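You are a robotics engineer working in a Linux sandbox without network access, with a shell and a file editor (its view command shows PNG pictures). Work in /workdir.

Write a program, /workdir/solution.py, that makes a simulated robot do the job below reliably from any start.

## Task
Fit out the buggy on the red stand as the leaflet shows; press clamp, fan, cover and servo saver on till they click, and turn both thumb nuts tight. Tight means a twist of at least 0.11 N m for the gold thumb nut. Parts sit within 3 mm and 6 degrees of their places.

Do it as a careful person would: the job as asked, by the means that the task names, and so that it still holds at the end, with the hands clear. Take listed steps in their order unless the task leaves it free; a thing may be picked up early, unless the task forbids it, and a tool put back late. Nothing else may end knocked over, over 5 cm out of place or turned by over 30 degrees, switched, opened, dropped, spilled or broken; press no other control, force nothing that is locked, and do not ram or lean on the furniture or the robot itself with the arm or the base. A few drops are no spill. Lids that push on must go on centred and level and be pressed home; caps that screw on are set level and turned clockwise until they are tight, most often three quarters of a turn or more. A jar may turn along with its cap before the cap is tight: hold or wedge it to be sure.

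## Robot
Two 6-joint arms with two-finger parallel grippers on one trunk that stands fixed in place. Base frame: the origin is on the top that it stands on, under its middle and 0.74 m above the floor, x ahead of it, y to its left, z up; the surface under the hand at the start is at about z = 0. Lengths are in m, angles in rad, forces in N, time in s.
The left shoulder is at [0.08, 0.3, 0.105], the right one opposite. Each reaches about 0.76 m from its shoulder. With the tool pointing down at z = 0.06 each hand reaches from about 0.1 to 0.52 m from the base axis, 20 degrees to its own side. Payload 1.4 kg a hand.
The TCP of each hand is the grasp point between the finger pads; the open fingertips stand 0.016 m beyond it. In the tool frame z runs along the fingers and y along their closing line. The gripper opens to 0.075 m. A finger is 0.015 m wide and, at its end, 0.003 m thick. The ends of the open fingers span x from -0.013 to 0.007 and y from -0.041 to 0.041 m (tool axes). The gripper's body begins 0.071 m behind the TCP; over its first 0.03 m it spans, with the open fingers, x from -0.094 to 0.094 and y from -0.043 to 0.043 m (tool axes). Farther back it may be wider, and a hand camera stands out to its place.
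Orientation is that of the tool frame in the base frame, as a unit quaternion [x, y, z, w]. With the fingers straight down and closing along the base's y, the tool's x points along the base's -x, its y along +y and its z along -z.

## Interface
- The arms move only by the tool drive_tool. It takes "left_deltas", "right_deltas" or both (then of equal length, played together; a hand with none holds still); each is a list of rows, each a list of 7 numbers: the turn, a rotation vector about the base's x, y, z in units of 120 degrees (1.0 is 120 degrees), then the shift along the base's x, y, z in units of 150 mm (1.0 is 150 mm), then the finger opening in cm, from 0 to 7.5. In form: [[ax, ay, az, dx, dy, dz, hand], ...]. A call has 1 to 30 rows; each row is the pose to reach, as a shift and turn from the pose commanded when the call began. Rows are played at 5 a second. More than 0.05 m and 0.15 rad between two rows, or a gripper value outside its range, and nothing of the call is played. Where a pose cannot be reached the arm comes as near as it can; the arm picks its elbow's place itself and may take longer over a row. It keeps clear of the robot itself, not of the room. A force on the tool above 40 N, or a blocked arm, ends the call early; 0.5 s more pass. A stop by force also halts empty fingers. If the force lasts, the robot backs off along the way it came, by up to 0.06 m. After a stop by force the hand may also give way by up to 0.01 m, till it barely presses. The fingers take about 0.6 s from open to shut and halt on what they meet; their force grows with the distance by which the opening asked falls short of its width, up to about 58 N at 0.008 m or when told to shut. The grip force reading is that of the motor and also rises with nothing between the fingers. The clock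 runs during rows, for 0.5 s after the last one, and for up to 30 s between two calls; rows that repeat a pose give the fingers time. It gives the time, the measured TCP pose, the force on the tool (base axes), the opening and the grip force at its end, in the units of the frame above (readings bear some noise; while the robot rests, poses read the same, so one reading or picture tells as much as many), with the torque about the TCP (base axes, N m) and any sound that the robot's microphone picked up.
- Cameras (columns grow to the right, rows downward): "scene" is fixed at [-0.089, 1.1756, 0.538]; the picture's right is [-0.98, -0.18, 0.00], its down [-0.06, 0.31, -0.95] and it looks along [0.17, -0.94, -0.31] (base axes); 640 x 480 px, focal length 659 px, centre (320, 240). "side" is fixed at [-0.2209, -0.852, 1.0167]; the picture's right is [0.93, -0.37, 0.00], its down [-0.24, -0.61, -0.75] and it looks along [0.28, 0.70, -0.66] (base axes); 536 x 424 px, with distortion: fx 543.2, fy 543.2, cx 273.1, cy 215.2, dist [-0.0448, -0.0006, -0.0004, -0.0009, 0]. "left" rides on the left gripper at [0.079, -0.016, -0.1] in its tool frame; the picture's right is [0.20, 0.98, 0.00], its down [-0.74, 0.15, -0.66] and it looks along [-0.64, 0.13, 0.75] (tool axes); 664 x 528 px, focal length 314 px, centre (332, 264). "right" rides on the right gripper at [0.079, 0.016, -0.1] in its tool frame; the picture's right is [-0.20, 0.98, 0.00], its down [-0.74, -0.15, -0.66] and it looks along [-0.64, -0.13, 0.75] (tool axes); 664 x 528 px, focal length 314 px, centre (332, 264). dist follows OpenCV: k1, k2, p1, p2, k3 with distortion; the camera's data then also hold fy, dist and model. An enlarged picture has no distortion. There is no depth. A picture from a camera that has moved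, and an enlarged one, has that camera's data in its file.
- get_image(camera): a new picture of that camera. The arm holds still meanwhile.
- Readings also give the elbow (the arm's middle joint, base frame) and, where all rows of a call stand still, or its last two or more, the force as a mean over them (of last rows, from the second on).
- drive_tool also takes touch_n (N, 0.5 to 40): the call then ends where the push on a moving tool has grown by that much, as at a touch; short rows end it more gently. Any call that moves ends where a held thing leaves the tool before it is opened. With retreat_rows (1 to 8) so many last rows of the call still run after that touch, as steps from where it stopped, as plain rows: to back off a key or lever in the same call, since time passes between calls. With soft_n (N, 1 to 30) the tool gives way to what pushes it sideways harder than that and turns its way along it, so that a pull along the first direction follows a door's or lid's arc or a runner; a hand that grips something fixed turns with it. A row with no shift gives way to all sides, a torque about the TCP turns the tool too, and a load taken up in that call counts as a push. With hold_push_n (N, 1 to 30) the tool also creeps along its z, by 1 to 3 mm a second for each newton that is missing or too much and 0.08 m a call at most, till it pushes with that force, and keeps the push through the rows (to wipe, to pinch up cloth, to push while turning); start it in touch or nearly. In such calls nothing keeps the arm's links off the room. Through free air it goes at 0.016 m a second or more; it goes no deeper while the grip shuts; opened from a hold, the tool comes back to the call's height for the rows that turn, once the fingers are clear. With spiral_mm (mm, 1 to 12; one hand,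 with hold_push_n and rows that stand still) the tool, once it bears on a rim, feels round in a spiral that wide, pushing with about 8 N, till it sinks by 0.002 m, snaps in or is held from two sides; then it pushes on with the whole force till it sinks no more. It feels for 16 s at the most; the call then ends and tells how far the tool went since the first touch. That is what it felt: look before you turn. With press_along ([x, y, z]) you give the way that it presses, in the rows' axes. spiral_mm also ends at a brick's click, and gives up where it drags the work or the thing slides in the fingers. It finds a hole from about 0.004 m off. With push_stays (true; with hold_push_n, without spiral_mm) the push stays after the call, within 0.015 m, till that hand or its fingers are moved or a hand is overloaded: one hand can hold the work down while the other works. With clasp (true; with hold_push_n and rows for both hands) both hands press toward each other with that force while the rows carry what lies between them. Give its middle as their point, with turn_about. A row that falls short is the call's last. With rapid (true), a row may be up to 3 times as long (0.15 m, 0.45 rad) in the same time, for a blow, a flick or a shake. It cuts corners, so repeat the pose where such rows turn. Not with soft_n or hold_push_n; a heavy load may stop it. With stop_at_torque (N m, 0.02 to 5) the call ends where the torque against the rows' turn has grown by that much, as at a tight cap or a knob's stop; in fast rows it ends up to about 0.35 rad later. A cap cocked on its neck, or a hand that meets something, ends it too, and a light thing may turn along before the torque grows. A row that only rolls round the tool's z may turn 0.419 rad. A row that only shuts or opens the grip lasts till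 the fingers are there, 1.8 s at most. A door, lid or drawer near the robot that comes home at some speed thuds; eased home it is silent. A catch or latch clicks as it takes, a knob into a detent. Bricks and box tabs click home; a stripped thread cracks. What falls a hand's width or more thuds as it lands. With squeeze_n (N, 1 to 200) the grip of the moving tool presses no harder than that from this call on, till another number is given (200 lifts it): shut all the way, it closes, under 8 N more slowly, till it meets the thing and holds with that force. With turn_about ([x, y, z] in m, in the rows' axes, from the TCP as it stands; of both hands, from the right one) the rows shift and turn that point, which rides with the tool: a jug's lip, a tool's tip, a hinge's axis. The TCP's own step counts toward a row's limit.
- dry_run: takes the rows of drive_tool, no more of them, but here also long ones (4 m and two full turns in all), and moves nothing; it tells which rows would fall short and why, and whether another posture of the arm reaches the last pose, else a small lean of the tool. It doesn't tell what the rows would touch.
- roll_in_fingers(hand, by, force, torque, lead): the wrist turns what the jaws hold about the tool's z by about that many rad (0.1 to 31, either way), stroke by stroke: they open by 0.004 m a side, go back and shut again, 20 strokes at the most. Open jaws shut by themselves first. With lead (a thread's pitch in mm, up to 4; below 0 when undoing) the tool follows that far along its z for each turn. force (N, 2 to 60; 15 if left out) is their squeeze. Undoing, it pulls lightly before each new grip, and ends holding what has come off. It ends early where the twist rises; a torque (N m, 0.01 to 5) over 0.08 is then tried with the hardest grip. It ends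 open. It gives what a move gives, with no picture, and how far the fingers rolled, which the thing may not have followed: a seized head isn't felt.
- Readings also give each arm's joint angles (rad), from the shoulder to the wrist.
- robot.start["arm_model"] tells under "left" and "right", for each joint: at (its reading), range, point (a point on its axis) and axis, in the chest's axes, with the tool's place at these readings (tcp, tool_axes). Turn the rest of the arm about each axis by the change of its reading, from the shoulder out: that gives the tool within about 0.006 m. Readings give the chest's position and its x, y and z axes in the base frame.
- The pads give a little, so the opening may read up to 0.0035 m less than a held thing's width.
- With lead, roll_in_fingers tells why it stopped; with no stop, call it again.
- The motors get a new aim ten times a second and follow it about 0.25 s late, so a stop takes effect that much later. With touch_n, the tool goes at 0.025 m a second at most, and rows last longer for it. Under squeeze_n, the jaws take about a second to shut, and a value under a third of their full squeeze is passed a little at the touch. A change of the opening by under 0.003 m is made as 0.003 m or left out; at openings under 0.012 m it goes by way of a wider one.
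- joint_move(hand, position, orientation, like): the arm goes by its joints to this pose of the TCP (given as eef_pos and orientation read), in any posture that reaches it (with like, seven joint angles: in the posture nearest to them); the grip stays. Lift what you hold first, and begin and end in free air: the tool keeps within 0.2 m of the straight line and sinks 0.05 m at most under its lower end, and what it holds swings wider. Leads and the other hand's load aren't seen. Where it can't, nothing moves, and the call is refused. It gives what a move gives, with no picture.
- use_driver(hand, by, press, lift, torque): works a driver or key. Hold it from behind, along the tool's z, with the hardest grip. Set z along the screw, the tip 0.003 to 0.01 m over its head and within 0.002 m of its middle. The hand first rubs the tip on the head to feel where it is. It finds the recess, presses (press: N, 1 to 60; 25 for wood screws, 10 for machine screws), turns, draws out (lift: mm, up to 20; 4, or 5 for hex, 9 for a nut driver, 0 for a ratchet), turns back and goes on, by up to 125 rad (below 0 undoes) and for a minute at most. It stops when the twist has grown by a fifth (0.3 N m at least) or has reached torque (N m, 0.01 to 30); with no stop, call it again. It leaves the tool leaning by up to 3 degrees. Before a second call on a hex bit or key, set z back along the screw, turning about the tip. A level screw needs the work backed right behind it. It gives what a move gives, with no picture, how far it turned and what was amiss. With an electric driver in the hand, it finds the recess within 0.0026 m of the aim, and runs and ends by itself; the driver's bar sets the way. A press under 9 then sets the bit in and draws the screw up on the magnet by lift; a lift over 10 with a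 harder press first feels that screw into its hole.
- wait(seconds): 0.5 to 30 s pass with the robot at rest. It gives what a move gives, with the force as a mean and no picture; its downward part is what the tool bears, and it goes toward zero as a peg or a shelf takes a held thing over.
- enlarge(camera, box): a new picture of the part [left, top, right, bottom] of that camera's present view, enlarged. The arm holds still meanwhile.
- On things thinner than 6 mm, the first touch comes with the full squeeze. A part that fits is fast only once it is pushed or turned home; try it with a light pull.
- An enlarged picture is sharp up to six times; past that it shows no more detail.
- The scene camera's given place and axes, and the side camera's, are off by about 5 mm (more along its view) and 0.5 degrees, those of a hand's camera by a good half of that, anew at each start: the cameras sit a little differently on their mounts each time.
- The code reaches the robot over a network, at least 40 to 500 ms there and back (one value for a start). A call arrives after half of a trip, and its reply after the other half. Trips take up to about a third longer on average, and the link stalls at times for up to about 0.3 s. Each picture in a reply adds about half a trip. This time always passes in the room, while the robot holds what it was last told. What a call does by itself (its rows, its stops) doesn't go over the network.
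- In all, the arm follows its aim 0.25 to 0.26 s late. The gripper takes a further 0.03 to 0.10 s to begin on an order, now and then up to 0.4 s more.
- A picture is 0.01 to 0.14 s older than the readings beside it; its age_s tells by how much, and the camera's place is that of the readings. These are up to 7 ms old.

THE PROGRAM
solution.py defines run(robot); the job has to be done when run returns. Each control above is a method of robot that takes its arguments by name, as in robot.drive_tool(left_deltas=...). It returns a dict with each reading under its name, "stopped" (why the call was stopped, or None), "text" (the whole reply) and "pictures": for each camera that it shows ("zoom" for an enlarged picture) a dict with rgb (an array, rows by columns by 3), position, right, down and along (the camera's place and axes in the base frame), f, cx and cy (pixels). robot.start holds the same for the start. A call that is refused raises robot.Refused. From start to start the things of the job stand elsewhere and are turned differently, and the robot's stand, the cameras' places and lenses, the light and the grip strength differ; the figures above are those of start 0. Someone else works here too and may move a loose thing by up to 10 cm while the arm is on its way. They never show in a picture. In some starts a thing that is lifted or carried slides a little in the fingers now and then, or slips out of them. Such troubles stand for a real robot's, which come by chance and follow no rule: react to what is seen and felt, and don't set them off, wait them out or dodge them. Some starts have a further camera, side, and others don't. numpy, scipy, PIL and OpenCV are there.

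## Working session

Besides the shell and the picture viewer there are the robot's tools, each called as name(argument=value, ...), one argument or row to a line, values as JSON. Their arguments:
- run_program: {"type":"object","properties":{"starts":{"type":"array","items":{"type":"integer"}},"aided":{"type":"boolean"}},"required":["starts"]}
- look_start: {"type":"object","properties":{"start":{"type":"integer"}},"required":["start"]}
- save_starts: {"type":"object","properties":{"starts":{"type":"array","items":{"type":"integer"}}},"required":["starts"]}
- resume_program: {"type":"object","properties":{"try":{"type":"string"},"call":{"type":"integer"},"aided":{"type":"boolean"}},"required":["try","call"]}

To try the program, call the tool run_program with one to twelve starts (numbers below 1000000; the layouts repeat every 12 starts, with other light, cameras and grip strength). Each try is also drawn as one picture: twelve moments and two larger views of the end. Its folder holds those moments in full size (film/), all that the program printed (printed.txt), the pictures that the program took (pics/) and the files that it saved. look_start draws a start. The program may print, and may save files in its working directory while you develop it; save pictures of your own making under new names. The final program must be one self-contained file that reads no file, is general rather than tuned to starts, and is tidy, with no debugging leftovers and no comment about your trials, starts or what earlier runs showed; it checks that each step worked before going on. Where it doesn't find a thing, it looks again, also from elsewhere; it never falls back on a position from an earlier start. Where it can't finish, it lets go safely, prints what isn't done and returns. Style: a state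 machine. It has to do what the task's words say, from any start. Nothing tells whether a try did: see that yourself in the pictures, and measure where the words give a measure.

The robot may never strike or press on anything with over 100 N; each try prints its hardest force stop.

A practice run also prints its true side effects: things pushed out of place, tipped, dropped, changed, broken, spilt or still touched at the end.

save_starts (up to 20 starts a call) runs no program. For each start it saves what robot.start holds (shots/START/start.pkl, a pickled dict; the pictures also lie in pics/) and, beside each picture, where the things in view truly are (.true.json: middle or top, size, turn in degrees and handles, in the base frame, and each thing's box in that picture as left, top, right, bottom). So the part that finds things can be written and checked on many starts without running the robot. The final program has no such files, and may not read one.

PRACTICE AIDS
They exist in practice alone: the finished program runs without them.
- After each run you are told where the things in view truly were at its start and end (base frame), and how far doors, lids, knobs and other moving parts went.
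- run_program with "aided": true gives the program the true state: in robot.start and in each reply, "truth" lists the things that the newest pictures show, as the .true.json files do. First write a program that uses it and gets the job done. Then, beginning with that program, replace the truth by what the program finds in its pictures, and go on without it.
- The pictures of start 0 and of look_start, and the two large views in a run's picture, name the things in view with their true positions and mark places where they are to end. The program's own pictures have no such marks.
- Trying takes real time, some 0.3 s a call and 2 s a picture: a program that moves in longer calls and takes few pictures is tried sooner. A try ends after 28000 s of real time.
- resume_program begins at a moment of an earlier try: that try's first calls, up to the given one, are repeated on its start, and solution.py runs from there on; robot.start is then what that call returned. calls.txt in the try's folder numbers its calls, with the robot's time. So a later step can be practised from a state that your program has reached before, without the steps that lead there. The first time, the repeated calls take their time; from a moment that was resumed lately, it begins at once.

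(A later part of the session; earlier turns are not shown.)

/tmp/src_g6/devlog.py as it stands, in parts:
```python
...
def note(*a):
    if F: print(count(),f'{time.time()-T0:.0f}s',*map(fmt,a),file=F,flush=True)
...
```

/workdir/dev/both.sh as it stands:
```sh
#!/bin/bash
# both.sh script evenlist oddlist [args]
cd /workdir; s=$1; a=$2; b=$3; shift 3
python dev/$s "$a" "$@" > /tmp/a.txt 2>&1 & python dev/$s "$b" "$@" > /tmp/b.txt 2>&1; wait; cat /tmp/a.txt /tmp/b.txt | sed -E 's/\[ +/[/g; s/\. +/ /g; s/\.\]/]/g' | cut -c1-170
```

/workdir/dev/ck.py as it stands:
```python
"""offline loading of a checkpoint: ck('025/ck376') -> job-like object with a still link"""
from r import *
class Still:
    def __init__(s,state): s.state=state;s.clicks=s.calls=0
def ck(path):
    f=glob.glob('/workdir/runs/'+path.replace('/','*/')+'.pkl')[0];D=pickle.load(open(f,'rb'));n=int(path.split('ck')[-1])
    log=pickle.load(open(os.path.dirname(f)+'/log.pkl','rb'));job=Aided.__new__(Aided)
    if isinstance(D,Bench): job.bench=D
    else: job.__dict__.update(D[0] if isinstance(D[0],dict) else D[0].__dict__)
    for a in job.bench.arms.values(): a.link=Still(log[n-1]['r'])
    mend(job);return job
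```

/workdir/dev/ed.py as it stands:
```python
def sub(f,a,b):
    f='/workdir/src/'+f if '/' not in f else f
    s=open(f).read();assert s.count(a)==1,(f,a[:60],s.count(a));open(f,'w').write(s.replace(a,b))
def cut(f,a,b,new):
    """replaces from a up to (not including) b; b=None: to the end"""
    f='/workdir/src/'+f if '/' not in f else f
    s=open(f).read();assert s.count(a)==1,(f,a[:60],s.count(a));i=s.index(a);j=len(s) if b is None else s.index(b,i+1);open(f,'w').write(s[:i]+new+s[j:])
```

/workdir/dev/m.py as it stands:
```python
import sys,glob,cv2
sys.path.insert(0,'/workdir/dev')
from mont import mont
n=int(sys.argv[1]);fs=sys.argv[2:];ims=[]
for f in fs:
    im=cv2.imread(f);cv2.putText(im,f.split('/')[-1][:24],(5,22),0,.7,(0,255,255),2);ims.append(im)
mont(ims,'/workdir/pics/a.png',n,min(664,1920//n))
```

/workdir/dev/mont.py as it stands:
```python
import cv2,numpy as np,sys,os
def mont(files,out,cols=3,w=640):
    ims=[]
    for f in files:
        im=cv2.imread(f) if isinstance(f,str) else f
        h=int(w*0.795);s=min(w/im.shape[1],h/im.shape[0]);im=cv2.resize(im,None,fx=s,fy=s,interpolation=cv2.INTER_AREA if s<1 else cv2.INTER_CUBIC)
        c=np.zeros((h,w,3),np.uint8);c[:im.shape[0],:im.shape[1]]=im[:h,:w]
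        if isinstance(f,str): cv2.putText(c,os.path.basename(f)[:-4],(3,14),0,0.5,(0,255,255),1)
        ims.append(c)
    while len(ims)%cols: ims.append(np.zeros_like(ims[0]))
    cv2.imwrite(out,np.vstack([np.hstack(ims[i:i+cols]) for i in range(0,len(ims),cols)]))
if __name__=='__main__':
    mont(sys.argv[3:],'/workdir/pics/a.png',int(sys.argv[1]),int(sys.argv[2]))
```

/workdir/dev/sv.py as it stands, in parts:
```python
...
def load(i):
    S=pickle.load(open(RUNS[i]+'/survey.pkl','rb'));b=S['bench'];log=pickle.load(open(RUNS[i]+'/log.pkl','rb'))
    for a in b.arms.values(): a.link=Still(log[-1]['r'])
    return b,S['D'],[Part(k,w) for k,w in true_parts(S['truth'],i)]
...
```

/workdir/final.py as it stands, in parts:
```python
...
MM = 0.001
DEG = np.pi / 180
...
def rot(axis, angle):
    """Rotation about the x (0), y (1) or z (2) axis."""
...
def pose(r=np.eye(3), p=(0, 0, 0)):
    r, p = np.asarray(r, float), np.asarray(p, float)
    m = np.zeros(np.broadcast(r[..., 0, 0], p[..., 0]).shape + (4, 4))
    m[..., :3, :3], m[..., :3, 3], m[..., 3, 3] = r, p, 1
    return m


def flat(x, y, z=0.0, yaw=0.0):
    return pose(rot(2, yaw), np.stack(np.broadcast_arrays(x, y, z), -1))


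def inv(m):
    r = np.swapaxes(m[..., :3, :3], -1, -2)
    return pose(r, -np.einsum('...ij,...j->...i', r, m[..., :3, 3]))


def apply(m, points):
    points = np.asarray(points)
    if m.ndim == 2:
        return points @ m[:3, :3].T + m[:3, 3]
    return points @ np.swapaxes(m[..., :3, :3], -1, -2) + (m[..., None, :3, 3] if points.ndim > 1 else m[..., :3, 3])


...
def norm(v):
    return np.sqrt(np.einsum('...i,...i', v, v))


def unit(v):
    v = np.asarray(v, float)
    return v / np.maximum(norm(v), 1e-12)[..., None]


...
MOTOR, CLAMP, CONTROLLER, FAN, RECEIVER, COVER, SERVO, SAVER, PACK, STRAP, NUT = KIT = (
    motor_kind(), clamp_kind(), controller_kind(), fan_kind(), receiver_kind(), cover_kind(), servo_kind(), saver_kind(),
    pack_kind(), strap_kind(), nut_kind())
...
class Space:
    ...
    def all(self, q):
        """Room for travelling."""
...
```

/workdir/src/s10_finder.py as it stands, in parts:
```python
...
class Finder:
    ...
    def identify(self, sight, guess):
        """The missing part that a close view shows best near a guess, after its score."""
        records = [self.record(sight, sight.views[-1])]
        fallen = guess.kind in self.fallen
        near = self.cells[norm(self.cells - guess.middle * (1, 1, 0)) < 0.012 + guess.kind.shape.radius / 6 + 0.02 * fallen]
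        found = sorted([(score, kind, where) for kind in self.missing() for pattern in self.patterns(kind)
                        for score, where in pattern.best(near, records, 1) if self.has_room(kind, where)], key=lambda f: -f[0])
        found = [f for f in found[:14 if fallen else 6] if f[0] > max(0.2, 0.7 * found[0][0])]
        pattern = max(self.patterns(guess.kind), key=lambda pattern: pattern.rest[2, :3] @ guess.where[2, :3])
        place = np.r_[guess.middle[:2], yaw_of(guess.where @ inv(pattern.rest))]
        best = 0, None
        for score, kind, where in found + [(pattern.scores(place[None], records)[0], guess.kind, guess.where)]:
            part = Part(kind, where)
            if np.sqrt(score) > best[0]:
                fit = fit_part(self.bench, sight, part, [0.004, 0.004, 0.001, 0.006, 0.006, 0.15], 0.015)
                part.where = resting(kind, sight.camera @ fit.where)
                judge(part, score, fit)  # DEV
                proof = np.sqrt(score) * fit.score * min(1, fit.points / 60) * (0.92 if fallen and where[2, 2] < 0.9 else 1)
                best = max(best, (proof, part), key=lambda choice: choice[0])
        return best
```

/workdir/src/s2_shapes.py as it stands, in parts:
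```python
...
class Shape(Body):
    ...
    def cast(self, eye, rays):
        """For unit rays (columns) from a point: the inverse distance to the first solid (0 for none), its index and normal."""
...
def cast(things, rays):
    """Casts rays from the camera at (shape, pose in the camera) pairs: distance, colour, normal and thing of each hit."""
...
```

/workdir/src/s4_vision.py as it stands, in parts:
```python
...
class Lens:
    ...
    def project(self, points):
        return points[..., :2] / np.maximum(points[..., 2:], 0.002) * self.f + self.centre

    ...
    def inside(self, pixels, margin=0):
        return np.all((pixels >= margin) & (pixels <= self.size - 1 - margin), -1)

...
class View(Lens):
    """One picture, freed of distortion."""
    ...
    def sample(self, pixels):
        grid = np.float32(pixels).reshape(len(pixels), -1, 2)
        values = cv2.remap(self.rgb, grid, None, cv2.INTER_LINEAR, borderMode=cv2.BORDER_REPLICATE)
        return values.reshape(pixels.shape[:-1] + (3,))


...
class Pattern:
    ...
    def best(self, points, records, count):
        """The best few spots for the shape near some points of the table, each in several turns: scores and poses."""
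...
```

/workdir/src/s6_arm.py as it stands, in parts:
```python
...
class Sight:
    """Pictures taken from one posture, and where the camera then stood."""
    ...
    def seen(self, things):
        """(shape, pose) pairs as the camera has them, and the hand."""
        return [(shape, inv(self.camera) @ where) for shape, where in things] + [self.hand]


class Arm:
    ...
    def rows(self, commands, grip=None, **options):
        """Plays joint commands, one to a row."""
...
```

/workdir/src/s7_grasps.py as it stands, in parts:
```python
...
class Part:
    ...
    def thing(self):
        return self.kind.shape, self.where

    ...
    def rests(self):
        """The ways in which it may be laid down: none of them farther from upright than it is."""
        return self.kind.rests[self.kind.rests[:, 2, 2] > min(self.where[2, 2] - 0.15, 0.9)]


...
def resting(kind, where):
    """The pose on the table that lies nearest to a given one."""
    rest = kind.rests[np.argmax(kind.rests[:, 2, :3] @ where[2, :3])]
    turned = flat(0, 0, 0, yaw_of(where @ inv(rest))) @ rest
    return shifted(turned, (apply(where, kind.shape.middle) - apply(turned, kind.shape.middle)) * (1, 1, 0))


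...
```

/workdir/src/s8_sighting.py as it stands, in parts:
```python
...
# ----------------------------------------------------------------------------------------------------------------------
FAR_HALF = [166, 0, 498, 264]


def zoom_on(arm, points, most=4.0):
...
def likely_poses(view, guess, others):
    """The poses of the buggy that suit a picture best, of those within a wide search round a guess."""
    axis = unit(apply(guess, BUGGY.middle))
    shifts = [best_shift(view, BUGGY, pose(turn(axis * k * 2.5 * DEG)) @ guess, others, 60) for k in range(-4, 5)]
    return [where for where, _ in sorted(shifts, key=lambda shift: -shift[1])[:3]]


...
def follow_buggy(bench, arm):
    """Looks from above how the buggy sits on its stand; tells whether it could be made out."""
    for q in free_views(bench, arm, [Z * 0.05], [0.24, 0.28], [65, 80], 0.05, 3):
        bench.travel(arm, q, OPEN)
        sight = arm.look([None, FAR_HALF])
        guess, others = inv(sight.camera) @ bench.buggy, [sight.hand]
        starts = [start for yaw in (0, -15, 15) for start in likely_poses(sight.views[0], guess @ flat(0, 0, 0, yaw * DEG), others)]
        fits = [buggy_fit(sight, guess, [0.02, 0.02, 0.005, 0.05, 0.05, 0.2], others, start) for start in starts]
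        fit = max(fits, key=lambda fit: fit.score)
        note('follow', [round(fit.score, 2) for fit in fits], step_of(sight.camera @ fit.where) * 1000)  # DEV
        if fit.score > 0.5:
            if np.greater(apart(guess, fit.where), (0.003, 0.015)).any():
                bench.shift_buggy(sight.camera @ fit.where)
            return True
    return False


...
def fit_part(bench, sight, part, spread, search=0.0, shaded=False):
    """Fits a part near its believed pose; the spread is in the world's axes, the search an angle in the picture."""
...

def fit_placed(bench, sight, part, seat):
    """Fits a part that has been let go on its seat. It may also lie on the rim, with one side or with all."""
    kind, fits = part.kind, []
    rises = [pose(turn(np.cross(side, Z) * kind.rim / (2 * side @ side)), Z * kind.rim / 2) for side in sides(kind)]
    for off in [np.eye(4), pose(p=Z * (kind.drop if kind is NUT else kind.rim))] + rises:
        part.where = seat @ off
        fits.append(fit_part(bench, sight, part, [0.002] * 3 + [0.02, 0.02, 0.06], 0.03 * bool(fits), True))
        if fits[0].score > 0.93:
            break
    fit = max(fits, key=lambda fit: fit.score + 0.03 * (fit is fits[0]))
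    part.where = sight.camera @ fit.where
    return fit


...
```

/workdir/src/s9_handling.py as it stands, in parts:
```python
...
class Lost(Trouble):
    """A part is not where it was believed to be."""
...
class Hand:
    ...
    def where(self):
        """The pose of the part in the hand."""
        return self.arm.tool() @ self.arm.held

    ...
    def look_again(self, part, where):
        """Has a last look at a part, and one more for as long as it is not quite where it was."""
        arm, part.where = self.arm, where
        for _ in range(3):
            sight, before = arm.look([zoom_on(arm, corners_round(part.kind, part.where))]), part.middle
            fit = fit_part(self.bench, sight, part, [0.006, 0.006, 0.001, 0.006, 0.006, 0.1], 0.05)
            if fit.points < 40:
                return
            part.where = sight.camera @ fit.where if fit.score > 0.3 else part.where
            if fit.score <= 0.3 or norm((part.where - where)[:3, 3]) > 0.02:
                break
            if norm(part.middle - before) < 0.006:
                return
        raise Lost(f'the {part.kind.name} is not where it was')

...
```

```bash
cd /workdir && cat > dev/z6.py <<'EOF'
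"""true pose against its half-turned twin, and the nut's collar, in the close views of z5"""
from ck import *
cv2.setNumThreads(1)
class A: pass
class B:
    def __init__(s,c): s.c=c
    def things(s,without=None): return [(BUGGY,np.eye(4))]+[(k.shape,w) for k,w in s.c['others']]
def sight_of(c):
    s=Sight.__new__(Sight);s.arm=A();s.arm.mount=c['mount'];s.gap=c['gap'];s.camera=c['camera']
    s.views=[View(dict(c['P'],rgb=cv2.imread(c['file'])[...,::-1].copy()))];return s
def twin(kind,where):
    m=pose(p=kind.shape.middle);return where@m@flat(0,0,0,np.pi/kind.turns)@inv(m)
if __name__=='__main__':
  out=[]
  for f in sorted(glob.glob('/tmp/close_*.pkl'))[int(sys.argv[1])::2]:
    for c in pickle.load(open(f,'rb')):
        k=c['kind']
        if k not in (MOTOR,CONTROLLER,RECEIVER,SERVO,PACK,SAVER,NUT): continue
        s=sight_of(c);b=B(c);sp=[0.006,0.006,0.001,0.006,0.006,0.1]
        a=fit_part(b,s,Part(k,c['where']),sp,0.05);w=s.camera@a.where
        t=fit_part(b,s,Part(k,twin(k,w)),sp,0.03) if k is not NUT else a
        out.append(dict(c,fit=a.where,score=a.score,points=a.points,tscore=t.score,tpoints=t.points,twin=t.where))
  pickle.dump(out,open(f'/tmp/twin{sys.argv[1]}.pkl','wb'))
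EOF
time dev/both.sh z6.py 0 1; cat > /tmp/t.py <<'EOF'
import sys;sys.path.insert(0,'/workdir/dev')
from z6 import *
D=sum((pickle.load(open(f'/tmp/twin{i}.pkl','rb')) for i in (0,1)),[])
for k in (MOTOR,CONTROLLER,RECEIVER,SERVO,PACK,SAVER):
    E=[d for d in D if d['kind'] is k and d['points']>40];v=np.array([(d['score'],d['score']-d['tscore']) for d in E])
    print(k.name,len(E),'score pct',np.percentile(v[:,0],[0,5,25,50]).round(2),'diff',np.percentile(v[:,1],[0,2,5,25,50]).round(2))
    for d in sorted(E,key=lambda d:d['score']-d['tscore'])[:4]: print('   ',d['run'],d['call'],d['file'].split('/')[-1],round(d['score'],2),round(d['tscore'],2),d['points'],d['single'])
for d in D:
    if d['run']=='047_start94' and d['kind'] is SERVO: print(d['call'],d['file'].split('/')[-1],round(d['score'],2),round(d['tscore'],2),d['points'],d['single'])
EOF
python /tmp/t.py
```

```text
motor 69 score pct [0.35 0.37 0.59 0.66] diff [0.09 0.12 0.14 0.25 0.32]
    047_start89 207 247_zoom.png 0.51 0.42 710 False
    040_start56 183 220_zoom.png 0.37 0.25 557 True
    040_start56 176 212_zoom.png 0.53 0.4 646 False
    047_start89 268 313_zoom.png 0.37 0.24 837 True
speed controller 68 score pct [0.59 0.76 0.83 0.88] diff [0.01 0.03 0.06 0.4  0.46]
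    047_start87 106 134_zoom.png 0.84 0.83 413 False
    047_start95 259 300_zoom.png 0.76 0.73 45 False
    047_start87 346 393_zoom.png 0.73 0.69 643 False
    047_start87 122 153_zoom.png 0.9 0.84 460 False
receiver 58 score pct [0.81 0.88 0.93 0.96] diff [0.08 0.16 0.21 0.29 0.33]
    047_start98 391 436_zoom.png 0.97 0.88 160 True
    040_start62 504 553_zoom.png 0.98 0.83 157 True
    047_start87 293 337_zoom.png 0.99 0.78 304 True
    040_start64 98 125_zoom.png 0.96 0.75 576 False
servo 67 score pct [0.87 0.87 0.9  0.95] diff [0.2  0.22 0.24 0.31 0.37]
    047_start88 272 316_zoom.png 0.98 0.78 212 True
    047_start94 107 132_zoom.png 0.9 0.68 575 False
    040_start58 100 127_zoom.png 0.89 0.66 473 False
    040_start58 464 513_zoom.png 0.93 0.69 525 False
pack 80 score pct [0.47 0.62 0.66 0.71] diff [-0.08 -0.    0.02  0.11  0.15]
    040_start56 250 290_zoom.png 0.92 1.0 57 False
    047_start89 390 440_zoom.png 0.93 0.93 52 False
    040_start65 213 251_zoom.png 1.0 1.0 49 True
    040_start65 216 254_zoom.png 0.99 0.99 51 False
servo saver 75 score pct [0.72 0.86 0.91 0.94] diff [0.43 0.53 0.57 0.65 0.7 ]
    040_start60 375 419_zoom.png 0.95 0.51 70 False
    040_start63 84 108_zoom.png 0.82 0.3 205 False
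    040_start56 579 630_zoom.png 0.97 0.42 193 False
    047_start90 413 460_zoom.png 0.88 0.32 134 False
107 132_zoom.png 0.9 0.68 575 False
416 462_zoom.png 0.97 0.65 443 False
419 465_zoom.png 0.9 0.45 270 True
420 466_zoom.png 0.91 0.45 266 True
440 487_zoom.png 0.9 0.45 360 True
real	5m38.558s
user	10m43.741s
sys	0m15.036s
```

```bash
cd /workdir && cat > /tmp/t.py <<'EOF'
import sys;sys.path.insert(0,'/workdir/dev')
from z6 import *
D=sum((pickle.load(open(f'/tmp/twin{i}.pkl','rb')) for i in (0,1)),[])
E=[d for d in D if d['kind'] is NUT];rows=[]
def collar(view,where,others):
    r=np.arange(4.6,8.3,0.25)*MM
    pts=apply(where,rot(2,np.arange(24)*15*DEG)[:,None,:,0]*r[:,None]+Z*0.0112)
    free=cast(others,unit(pts.reshape(-1,3)))[0].reshape(pts.shape[:2])>norm(pts)
    ok=free.all(1)&view.inside(view.project(pts),2).all(1)
    L=np.log(view.sample(view.project(pts)).sum(-1)+30)
    bend=np.abs(L[:,4:]+L[:,:-4]-2*L[:,2:-2]).max(1)
    return bend[ok]
for d in E:
    s=sight_of(d);o=s.seen(B(d).things());b=collar(s.views[0],d['fit'],o)
    m=apply(d['fit'],NUT.shape.middle);el=np.degrees(np.arcsin(-unit(m)@d['fit'][:3,2]))
    rows.append((np.median(b) if len(b)>5 else -1,d['run'],d['call'],d['file'].split('/')[-1],round(d['score'],2),d['points'],len(b),round(el),round(s.views[0].f/norm(m)/1000,1),np.percentile(b,[25,75]).round(3) if len(b) else 0,d['single']))
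rows.sort(key=lambda r:-r[0]);print(len(rows))
for r in rows[:24]: print('%.3f'%r[0],*r[1:])
print(np.percentile([r[0] for r in rows],[10,50,75]))
EOF
python /tmp/t.py
```

```text
202
0.464 047_start90 785 843_zoom.png 0.68 343 24 60 7.4 [0.163 0.671] True
0.104 047_start92 78 102_zoom.png 0.16 188 24 68 3.9 [0.034 0.377] False
0.089 047_start90 767 825_zoom.png 0.48 305 24 41 6.5 [0.056 0.209] True
0.084 047_start96 104 129_zoom.png 0.94 209 23 48 5.0 [0.067 0.103] False
0.065 047_start96 797 856_zoom.png 0.77 338 24 60 7.6 [0.055 0.089] True
0.056 040_start60 867 924_zoom.png 0.72 310 24 67 6.9 [0.045 0.069] True
0.050 047_start90 131 161_zoom.png 0.97 228 24 32 4.8 [0.039 0.059] False
0.048 047_start89 898 961_zoom.png 0.72 342 24 68 7.4 [0.038 0.055] True
0.047 040_start63 902 962_zoom.png 0.78 316 24 63 7.0 [0.04  0.062] True
0.046 040_start58 652 706_zoom.png 0.79 280 24 65 6.2 [0.032 0.055] True
0.045 047_start95 622 676_zoom.png 0.7 309 24 66 7.0 [0.04 0.06] True
0.045 040_start60 364 407_zoom.png 0.86 43 11 29 1.6 [0.032 0.067] True
0.044 047_start89 995 1060_zoom.png 0.78 310 24 64 6.9 [0.036 0.052] True
0.044 040_start60 344 387_zoom.png 0.73 319 24 63 7.1 [0.031 0.053] True
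0.043 040_start64 1054 1118_zoom.png 0.75 312 24 68 7.0 [0.038 0.051] True
0.039 040_start60 122 152_zoom.png 1.0 170 24 37 3.5 [0.03  0.043] False
0.037 047_start92 642 696_zoom.png 0.71 327 24 59 7.2 [0.03  0.041] True
0.036 040_start62 86 110_zoom.png 0.93 211 24 67 4.5 [0.031 0.044] False
0.036 040_start57 734 791_zoom.png 0.74 314 24 63 7.0 [0.024 0.044] True
0.034 047_start88 73 098_zoom.png 0.96 178 24 37 3.7 [0.03 0.05] False
0.034 040_start63 772 828_zoom.png 0.9 124 15 52 7.2 [0.029 0.036] True
0.034 040_start60 965 1025_zoom.png 0.79 319 24 63 7.1 [0.029 0.043] True
0.033 047_start93 784 845_zoom.png 0.74 330 24 63 7.4 [0.028 0.041] True
0.032 047_start93 666 723_zoom.png 0.72 321 24 63 7.2 [0.025 0.041] True
[-1.      0.0109  0.021 ]
```

```bash
cd /workdir && cat > /tmp/t2.py <<'EOF'
import sys;sys.path.insert(0,'/workdir/dev')
from z6 import *
for R in sorted(glob.glob('/workdir/runs/04[0127]_*')):
    if not os.path.exists(R+'/log.pkl'): continue
    log=pickle.load(open(R+'/log.pkl','rb'))
    pc=[e for e in log if e and e['name'] in('get_image','enlarge')]
    fs=sorted((f for f in glob.glob(R+'/pics/*.png') if not f.split('/')[-1].startswith('000')),key=lambda f:int(f.split('/')[-1].split('_')[0]))
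    hits=[(e['n'],f.split('/')[-1][:-4],t['tilt']) for e,f in zip(pc,fs) if e['name']=='enlarge' for t in e['r'].get('truth') or [] if 'gold' in t['name'] and (t.get('tilt') or 0)>100]
    if hits: print(R[-11:],len(pc),len(fs),hits)
EOF
python /tmp/t2.py; python dev/m.py 3 runs/047_start92/pics/102_zoom.png runs/047_start90/pics/825_zoom.png runs/047_start96/pics/129_zoom.png runs/040_start56/pics/220_zoom.png runs/047_start89/pics/313_zoom.png runs/047_start87/pics/134_zoom.png
```

```text
042_start70 80 80 [(129, '159_zoom', 180), (132, '162_zoom', 180), (135, '166_zoom', 180), (149, '181_zoom', 180), (152, '184_zoom', 180), (154, '187_zoom', 180), (165, '199_zoom', 180), (168, '202_zoom', 180), (170, '204_zoom', 180), (176, '211_zoom', 180), (184, '219_zoom', 180), (191, '227_zoom', 180), (200, '236_zoom', 180)]
047_start90 199 199 [(775, '833_zoom', 153), (785, '843_zoom', 180), (793, '852_zoom', 178), (796, '855_zoom', 179), (813, '872_zoom', 180), (908, '970_zoom', 180), (1006, '1071_zoom', 180), (1094, '1162_zoom', 180), (1187, '1257_zoom', 180), (1279, '1351_zoom', 180), (1368, '1441_zoom', 180), (1461, '1536_zoom', 180), (1557, '1634_zoom', 180), (1654, '1732_zoom', 180)]
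```

View /workdir/pics/a.png

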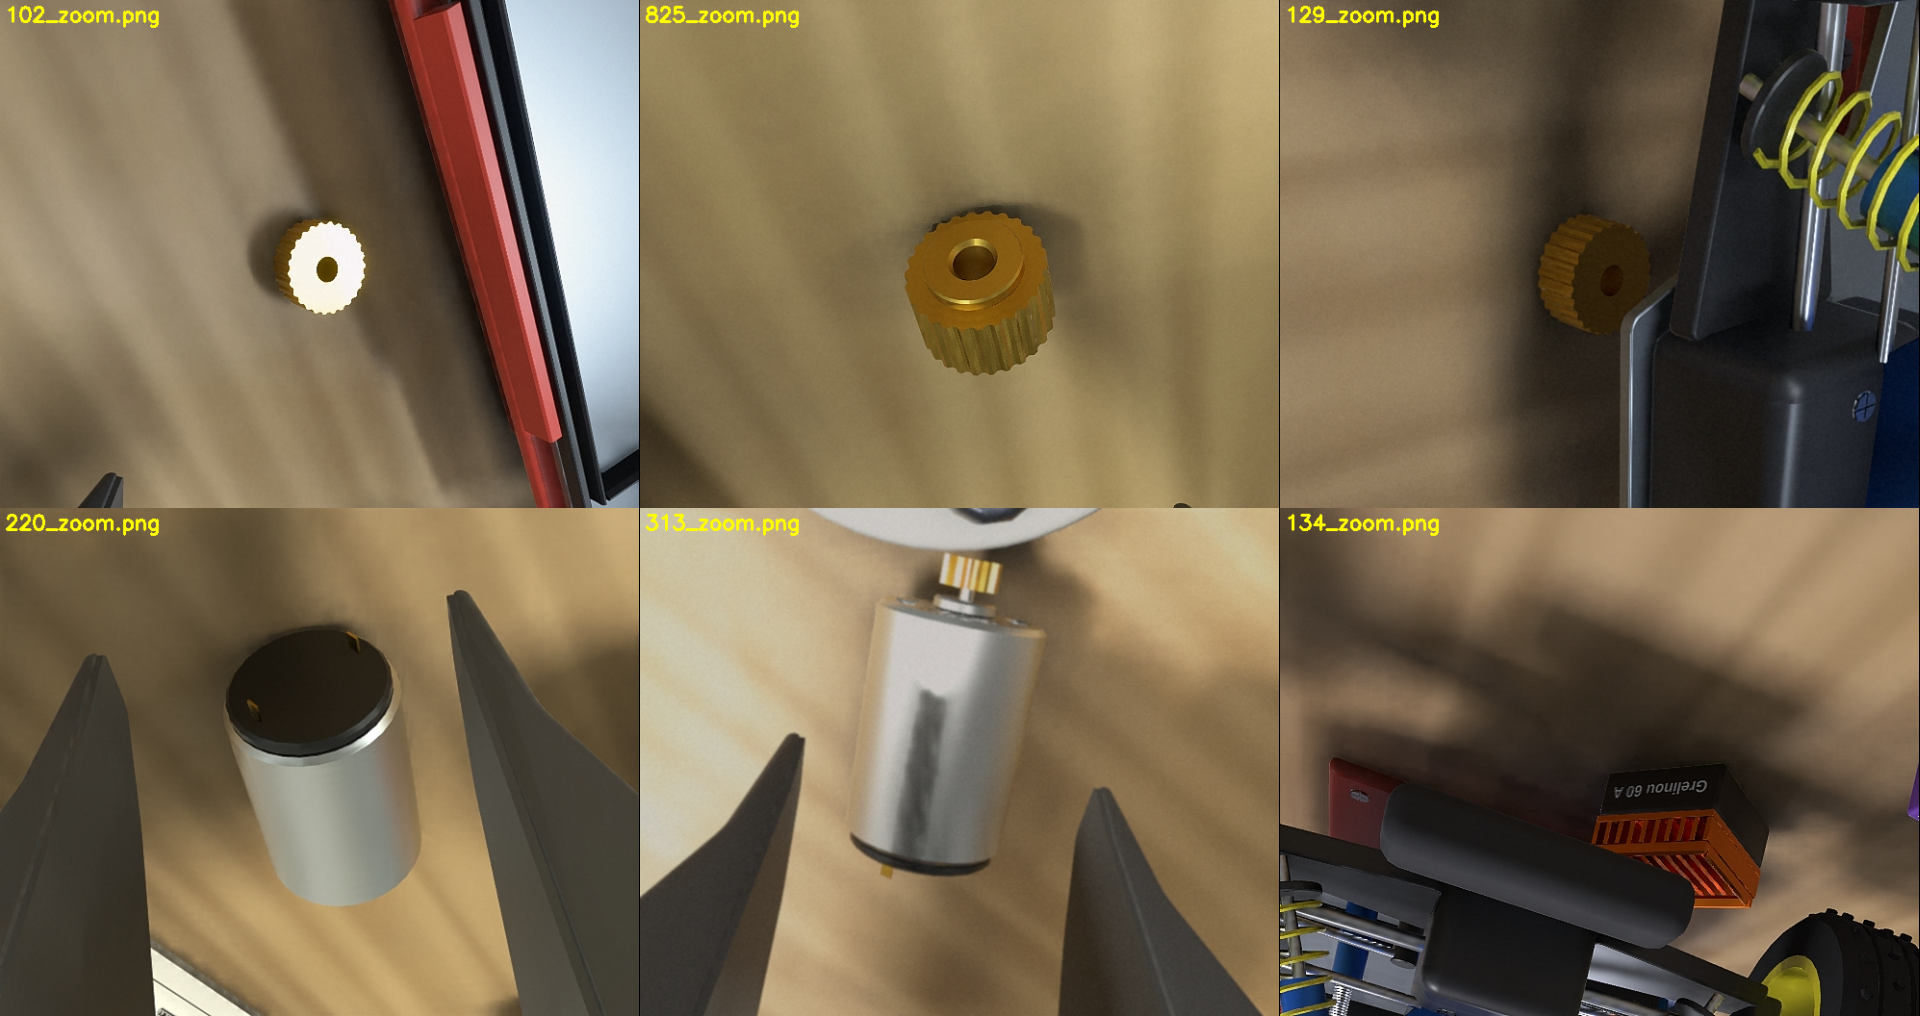

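```bash
cd /workdir && python dev/z5.py "[70]" 042 && cat > /tmp/t.py <<'EOF'
import sys;sys.path.insert(0,'/workdir/dev')
from z6 import *
def collar(view,where,others,z=.0112):
    r=np.arange(4.6,8.3,0.25)*MM
    pts=apply(where,rot(2,np.arange(24)*15*DEG)[:,None,:,0]*r[:,None]+Z*z)
    free=cast(others,unit(pts.reshape(-1,3)))[0].reshape(pts.shape[:2])>norm(pts)
    ok=free.all(1)&view.inside(view.project(pts),2).all(1)
    L=np.log(view.sample(view.project(pts)).sum(-1)+30)
    bend=np.abs(L[:,4:]+L[:,:-4]-2*L[:,2:-2]).max(1)
    return bend[ok]
for d in pickle.load(open('/tmp/close_042_70.pkl','rb'))+[d for d in pickle.load(open('/tmp/close_047_90.pkl','rb')) if d['call']>700]:
    if d['kind'] is not NUT: continue
    s=sight_of(d);o=s.seen(B(d).things());res=[]
    for w in (d['where'],d['where']@NUT.rests[1]):
        a=fit_part(B(d),s,Part(NUT,w),[0.006,0.006,0.001,0.006,0.006,0.1],0.05);W=a.where if w is d['where'] else a.where@inv(NUT.rests[1])
        b=collar(s.views[0],W,o);res+=[round(a.score,2),np.percentile(b,[25,50,75]).round(2) if len(b) else 0]
    m=apply(W,NUT.shape.middle);el=np.degrees(np.arcsin(-unit(m)@W[:3,2]))
    print(d['run'],d['call'],d['file'].split('/')[-1],a.points,round(el),round(s.views[0].f/norm(m)/1000,1),*res)
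EOF
python /tmp/t.py
```

```text
70 22
042_start70 82 106_zoom.png 226 63 4.7 0.95 [0.02 0.02 0.03] 0.98 [0.02 0.02 0.03]
042_start70 101 128_zoom.png 195 66 4.1 0.84 [0.   0.01 0.01] 0.81 [0.   0.   0.01]
042_start70 115 144_zoom.png 336 35 7.1 0.87 [0.02 0.02 0.02] 0.91 [0.02 0.02 0.03]
042_start70 132 162_zoom.png 192 66 3.9 0.9 [0.3  0.43 0.59] 0.95 [0.3  0.38 0.6 ]
047_start90 716 773_zoom.png 206 61 4.2 0.97 [0.02 0.03 0.03] 0.99 [0.02 0.02 0.03]
047_start90 748 806_zoom.png 303 80 7.1 0.71 [0.01 0.02 0.02] 0.73 [0.01 0.02 0.02]
047_start90 767 825_zoom.png 301 40 6.4 0.48 [0.06 0.09 0.21] 0.37 [0.07 0.19 0.31]
047_start90 785 843_zoom.png 341 60 7.5 0.68 [0.16 0.46 0.67] 0.72 [0.08 0.2  0.47]
```

```bash
cd /workdir && cat > /tmp/e.py <<'EOF'
import sys;sys.path.insert(0,'/workdir/dev')
from ed import *
sub('s8_sighting.py','''def fit_placed(bench''','''def shows_collar(bench, sight, part):
    """Whether the upper face of a nut shows the collar that belongs underneath; None where too little of it is in view."""
    view, middle = sight.views[-1], part.middle + Z * 0.0052
    spokes = apply(inv(sight.camera), middle + rot(2, np.arange(24) * 15 * DEG)[:, None, :, 0] * np.arange(4.6, 8.3, 0.25)[:, None] * MM)
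    others = sight.seen([thing for thing in bench.things(part) if thing[0].exact])
    pixels, depths = view.project(spokes), cast(others, unit(spokes.reshape(-1, 3)))[0].reshape(spokes.shape[:2])
    shown = ((depths > norm(spokes)) & view.inside(pixels, 2)).all(1)
    if shown.sum() < 12 or unit(sight.camera[:3, 3] - middle)[2] < 0.45:
        return None
    brightness = np.log(view.sample(pixels[shown]).sum(-1) + 30)
    bends = np.abs(brightness[:, 4:] + brightness[:, :-4] - 2 * brightness[:, 2:-2]).max(1)
    note('collar', np.percentile(bends, [25, 50, 75]))  # DEV
    return bool(np.percentile(bends, 70) > 0.2)


def turn_round(bench, sight, part, fit):
    """Checks a fitted part against the pose in which it looks the most alike; tells whether it had to be given that one."""
    kind, middle = part.kind, pose(p=part.kind.shape.middle)
    if kind is NUT and abs(part.where[2, 2]) > 0.9 and fit.score > 0.5:
        if shows_collar(bench, sight, part) == (part.where[2, 2] > 0):
            part.where = part.where @ middle @ pose(rot(0, np.pi)) @ inv(middle)
            return True
    elif kind in (MOTOR, CONTROLLER, RECEIVER, SERVO, PACK) and fit.points > 100:
        twin = Part(kind, part.where @ middle @ flat(0, 0, 0, np.pi / kind.turns) @ inv(middle))
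        other = fit_part(bench, sight, twin, TABLE_SPREAD, 0.03)
        if other.score > fit.score + 0.08:
            part.where = resting(kind, sight.camera @ other.where)
            return True
    return False


def fit_placed(bench''')
sub('s8_sighting.py','''FAR_HALF = [166, 0, 498, 264]
''','''FAR_HALF = [166, 0, 498, 264]
TABLE_SPREAD = [0.006, 0.006, 0.001, 0.006, 0.006, 0.1]
''')
sub('s9_handling.py','''fit = fit_part(self.bench, sight, part, [0.006, 0.006, 0.001, 0.006, 0.006, 0.1], 0.05)''','''fit = fit_part(self.bench, sight, part, TABLE_SPREAD, 0.05)''')
sub('s9_handling.py','''            if fit.score <= 0.3 or norm(''','''            if fit.score > 0.3 and part.middle[2] < 0.04 and turn_round(self.bench, sight, part, fit):
                raise Lost(f'the {part.kind.name} lies another way round')
            if fit.score <= 0.3 or norm(''')
sub('s10_finder.py','''        best = 0, None
''','''        best = 0, None, None
''')
sub('s10_finder.py','''                best = max(best, (proof, part), key=lambda choice: choice[0])
        return best
''','''                best = max(best, (proof, part, fit), key=lambda choice: choice[0])
        if best[0] > 0.18 and turn_round(self.bench, sight, *best[1:]):
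            note('turned round')  # DEV
        return best[:2]
''')
EOF
python /tmp/e.py; sed -n '/^def resting/,/^def release_poses/p' src/s7_grasps.py; cat dev/build.py | head -40; awk 'length>130 && !/# DEV/ {print FILENAME": "FNR": "length}' src/s*.py
```

```text
def resting(kind, where):
    """The pose on the table that lies nearest to a given one."""
    rest = kind.rests[np.argmax(kind.rests[:, 2, :3] @ where[2, :3])]
    turned = flat(0, 0, 0, yaw_of(where @ inv(rest))) @ rest
    return shifted(turned, (apply(where, kind.shape.middle) - apply(turned, kind.shape.middle)) * (1, 1, 0))


def release_poses(part, places, grasp):
"""python dev/build.py [OUT]: src/s*.py without the DEV lines -> one file"""
import glob,re,sys,ast
HEAD=open('/workdir/src/head.txt').read()
out=[]
for f in sorted(glob.glob('/workdir/src/s[0-9]*.py'),key=lambda f:int(re.search(r'/s(\d+)_',f)[1])):
    out.append(''.join(l for l in open(f) if not l.rstrip().endswith('# DEV')).strip('\n'))
text=HEAD+re.sub(r'\n{4,}','\n\n\n','\n\n\n'.join(out))+'\n'
text=re.sub(r'\n\n\n(    def |    #)',r'\n\n\1',text)
tree=ast.parse(text)
open(sys.argv[1] if len(sys.argv)>1 else '/workdir/final.py','w').write(text)
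# unused names
names=[n.id for n in ast.walk(tree) if isinstance(n,ast.Name) and isinstance(n.ctx,ast.Load)]+[n.attr for n in ast.walk(tree) if isinstance(n,ast.Attribute) and isinstance(n.ctx,ast.Load)]
used=set(names)
for n in ast.walk(tree):
    if isinstance(n,(ast.FunctionDef,ast.ClassDef)) and n.name not in used and not n.name.startswith('__') and n.name!='run': print('unused def',n.name)
    if isinstance(n,ast.Attribute) and isinstance(n.ctx,ast.Store) and n.attr not in used: print('unused attr',n.attr,n.lineno)
    if isinstance(n,ast.FunctionDef):
        loads={m.id for m in ast.walk(n) if isinstance(m,ast.Name) and isinstance(m.ctx,ast.Load)}
        for v in {m.id for m in ast.walk(n) if isinstance(m,ast.Name) and isinstance(m.ctx,ast.Store)}|{a.arg for a in n.args.args}:
            if v not in loads and v not in('_','self'): print('unused local',n.name,v)
for n in tree.body:
    if isinstance(n,ast.Assign):
        for m in ast.walk(n):
            if isinstance(m,ast.Name) and isinstance(m.ctx,ast.Store) and m.id not in used: print('unused global',m.id)
    if isinstance(n,(ast.Import,ast.ImportFrom)):
        for a in n.names:
            if (a.asname or a.name) not in used: print('unused import',a.name)
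import builtins
defined=set(dir(builtins))|{m.id for m in ast.walk(tree) if isinstance(m,ast.Name) and isinstance(m.ctx,ast.Store)}|{m.name for m in ast.walk(tree) if isinstance(m,(ast.FunctionDef,ast.ClassDef,ast.ExceptHandler))}|{m.arg for m in ast.walk(tree) if isinstance(m,ast.arg)}|{a.asname or a.name for m in ast.walk(tree) if isinstance(m,(ast.Import,ast.ImportFrom)) for a in m.names}
print('undefined',{n.id for n in ast.walk(tree) if isinstance(n,ast.Name)}-defined)
L=text.split('\n');print(len(L),'lines; longer than 130:',[i+1 for i,l in enumerate(L) if len(l)>130])
src/s8_sighting.py: 67: 132
src/s8_sighting.py: 139: 137
```

```bash
cd /workdir && cat > /tmp/e.py <<'EOF'
import sys;sys.path.insert(0,'/workdir/dev')
from ed import *
sub('s8_sighting.py','''    view, middle = sight.views[-1], part.middle + Z * 0.0052
    spokes = apply(inv(sight.camera), middle + rot(2, np.arange(24) * 15 * DEG)[:, None, :, 0] * np.arange(4.6, 8.3, 0.25)[:, None] * MM)
''','''    view, middle, radii = sight.views[-1], part.middle + Z * 0.0052, np.arange(4.6, 8.3, 0.25)[:, None] * MM
    spokes = apply(inv(sight.camera), middle + rot(2, np.arange(24) * 15 * DEG)[:, None, :, 0] * radii)
''')
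sub('s8_sighting.py','''        starts = [start for yaw in (0, -15, 15) for start in likely_poses(sight.views[0], guess @ flat(0, 0, 0, yaw * DEG), others)]
''','''        turned = guess @ flat(0, 0, 0, np.radians([0, -15, 15]))
        starts = [start for near in turned for start in likely_poses(sight.views[0], near, others)]
''')
EOF
python /tmp/e.py; cat > dev/z7.py <<'EOF'
from z6 import *
from collections import Counter
D=pickle.load(open(f'/tmp/twin{sys.argv[1]}.pkl','rb'));C=Counter()
D=[d for d in D if d['kind'] is NUT]+[d for d in D if d['kind'] not in(NUT,SAVER)][::3]
for d in D:
    k=d['kind'];s=sight_of(d);b=B(d)
    for wrong in (0,1):
        w=s.camera@d['fit']
        if wrong: w=w@NUT.rests[1] if k is NUT else twin(k,w)
        p=Part(k,w);f=fit_part(b,s,p,TABLE_SPREAD,0.03);p.where=s.camera@f.where
        r=turn_round(b,s,p,f);C[k.name,wrong,r]+=1
        if r!=wrong and (r or d['single'] and d['points']>150): print(k.name,d['run'],d['call'],d['file'][-12:],wrong,r,round(f.score,2),f.points)
print(sorted(C.items()))
EOF
time (python dev/z7.py 0 > /tmp/a.txt & python dev/z7.py 1 > /tmp/b.txt; wait; cat /tmp/a.txt /tmp/b.txt)
```

```text
thumb nut 040_start65 673 727_zoom.png 1 False 0.57 167
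thumb nut 040_start67 747 803_zoom.png 1 False 0.51 178
thumb nut 047_start90 767 825_zoom.png 1 False 0.42 304
thumb nut 047_start90 785 843_zoom.png 0 True 0.72 340
thumb nut 047_start90 785 843_zoom.png 1 False 0.78 338
motor 040_start60 149 181_zoom.png 1 False 0.37 832
[(('motor', 0, False), 10), (('motor', 1, False), 1), (('motor', 1, True), 9), (('pack', 0, False), 11), (('pack', 1, False), 1), (('pack', 1, True), 10), (('receiver', 0, False), 13), (('receiver', 1, True), 13), (('servo', 0, False), 12), (('servo', 1, True), 12), (('speed controller', 0, False), 12), (('speed controller', 1, True), 12), (('thumb nut', 0, False), 107), (('thumb nut', 0, True), 1), (('thumb nut', 1, False), 42), (('thumb nut', 1, True), 66)]
thumb nut 040_start57 866 927_zoom.png 1 False 0.36 332
thumb nut 047_start91 759 820_zoom.png 1 False 0.74 199
motor 047_start89 315 362_zoom.png 1 False 0.18 784
pack 047_start89 518 572_zoom.png 1 False 0.45 234
motor 047_start95 119 148_zoom.png 1 False 0.37 810
[(('motor', 0, False), 12), (('motor', 1, False), 2), (('motor', 1, True), 10), (('pack', 0, False), 12), (('pack', 1, False), 3), (('pack', 1, True), 9), (('receiver', 0, False), 5), (('receiver', 1, False), 1), (('receiver', 1, True), 4), (('servo', 0, False), 13), (('servo', 1, True), 13), (('speed controller', 0, False), 17), (('speed controller', 1, False), 3), (('speed controller', 1, True), 14), (('thumb nut', 0, False), 94), (('thumb nut', 1, False), 26), (('thumb nut', 1, True), 68)]
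real	3m16.795s
user	6m11.194s
sys	0m7.925s
```

```bash
cd /workdir && grep -h -A1 " part motor" runs/047_start*/out.txt | grep -B1 "truth motor" | grep -v "^--" | paste - - | awk '{$1="";$2="";print}' | cut -c1-200 | awk '$3<0.5' | head -20; grep -h "identified.*motor" runs/047_start*/out.txt | awk '{print $4}' | sort -n | tr '\n' ' '; grep -h TROUBLE runs/047_start*/out.txt | cut -d' ' -f4- | sort | uniq -c | sort -rn
```

```text
  part motor 0.31 714 [-2.07 -1.5 0.19] [-0.05 0.1 -1.38] 268 1132s truth motor at [-254.0 -144.0 18.0] yaw -153.0 tilt 126 | error [6.5 2.1 0.18] 178.8
0.01 0.01 0.02 0.03 0.03 0.04 0.04 0.05 0.07 0.09 0.09 0.09 0.11 0.11 0.11 0.11 0.11 0.12 0.12 0.13 0.14 0.14 0.14 0.15 0.16 0.16 0.17 0.19 0.2 0.2 0.2 0.2 0.2 0.21 0.21 0.21 0.25 0.26 0.3 0.31 0.39 0.49 0.49 0.51 0.51 0.55 0.56 0.57 0.58 0.59 0.62 0.65 0.66 0.67 0.67      11 the servo saver does not go into its place
     10 the thumb nut does not get tight
     10 the buggy is not where it was
      3 the motor is not where it was
      1 the thumb nut does not sit well in the fingers
      1 the speed controller is not where it was
      1 the right arm stopped: stopped in row 16 (right hand): the held thing left the tool; the commanded pose is now the measured one
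      1 the pack does not go into its place
      1 the motor does not go into its place
      1 the left arm stopped: stopped in row 6 (left hand): the held thing left the tool; the commanded pose is now the measured one
      1 the left arm stopped: stopped in row 17 (left hand): the held thing left the tool; the commanded pose is now the measured one
      1 the left arm stopped: a pose was out of reach
      1 the fingers did not close on the servo saver as they should
      1 the clamp is not where it was
```

```bash
cd /workdir && cat > /tmp/t.py <<'EOF'
import sys;sys.path.insert(0,'/workdir/dev')
from z6 import *
from mont import mont
D=sum((pickle.load(open(f'/tmp/twin{i}.pkl','rb')) for i in (0,1)),[])
E=sorted([d for d in D if d['kind'] is MOTOR and d['points']>40],key=lambda d:d['score'])[:6];ims=[]
for d in E:
    s=sight_of(d);b=B(d);f=fit_part(b,s,Part(MOTOR,s.camera@d['fit']),TABLE_SPREAD,0);g=fit_part(b,s,Part(MOTOR,s.camera@d['fit']),TABLE_SPREAD,0,True)
    im=cv2.imread(d['file']);o,miss,w=f.matches[0]
    for p,x,pl in zip(o.pixels,w,o.plain): cv2.circle(im,tuple(int(v) for v in p),1 if pl else 2,(0,255,0) if x>.2 else (0,0,255),-1)
    cv2.putText(im,'%s %.2f %.2f'%(d['run'],f.score,g.score),(5,22),0,.7,(0,255,255),2);ims.append(im)
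mont(ims,'/workdir/pics/a.png',3,640)
EOF
python /tmp/t.py; grep -n "COLOUR_FEATURES\|^COLOURS" -A7 src/s2_shapes.py src/s4_vision.py | sed -n 1,30p | cut -c1-190
```

```text
src/s2_shapes.py:6:COLOURS = {
src/s2_shapes.py-7-    'wood': (120, 95, 62), 'plate': (118, 126, 130), 'black': (24, 24, 25), 'hand': (42, 42, 42),
src/s2_shapes.py-8-    'blue': (25, 72, 150), 'stand': (150, 52, 42), 'red': (120, 18, 14), 'orange': (165, 68, 14),
src/s2_shapes.py-9-    'purple': (66, 30, 104), 'gold': (150, 108, 26), 'yellow': (130, 122, 14), 'white': (190, 190, 186),
src/s2_shapes.py-10-    'silver': (120, 120, 118), 'clear': (140, 135, 125), 'band': (120, 30, 12), 'label': (170, 60, 55),
src/s2_shapes.py-11-    'groove': (100, 22, 4), 'any': (0, 0, 0), 'backdrop': (90, 95, 100),
src/s2_shapes.py-12-}
src/s2_shapes.py-13-COLOUR_NAMES = list(COLOURS)
--
src/s4_vision.py:14:COLOUR_FEATURES = features(list(COLOURS.values()))
src/s4_vision.py-15-
src/s4_vision.py-16-
src/s4_vision.py-17-class Lens:
src/s4_vision.py-18-    def __init__(self, f, centre, size):
src/s4_vision.py-19-        self.f, self.centre, self.size = float(f), np.float32(centre) - 0.5, np.array(size)
src/s4_vision.py-20-
src/s4_vision.py-21-    def project(self, points):
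--
src/s4_vision.py:249:        self.contrast = COLOUR_FEATURES[colour[1]] - COLOUR_FEATURES[colour[0]]
src/s4_vision.py-250-        self.plain = (colour[0] == colour[1]) | unknown.any(0)
src/s4_vision.py-251-        self.contrast, self.plain, self.colours = self.contrast[keep], self.plain[keep], colour[:2, keep].T
src/s4_vision.py-252-        self.edge, self.t = edge[keep], t[keep]
src/s4_vision.py-253-        self.points, self.pixels, self.across = apply(inv(where), points[keep]), pixels[keep], across[keep]
src/s4_vision.py-254-        self.spacing = spacing
src/s4_vision.py-255-
src/s4_vision.py-256-    def candidates(self, reach, step, shaded):
```

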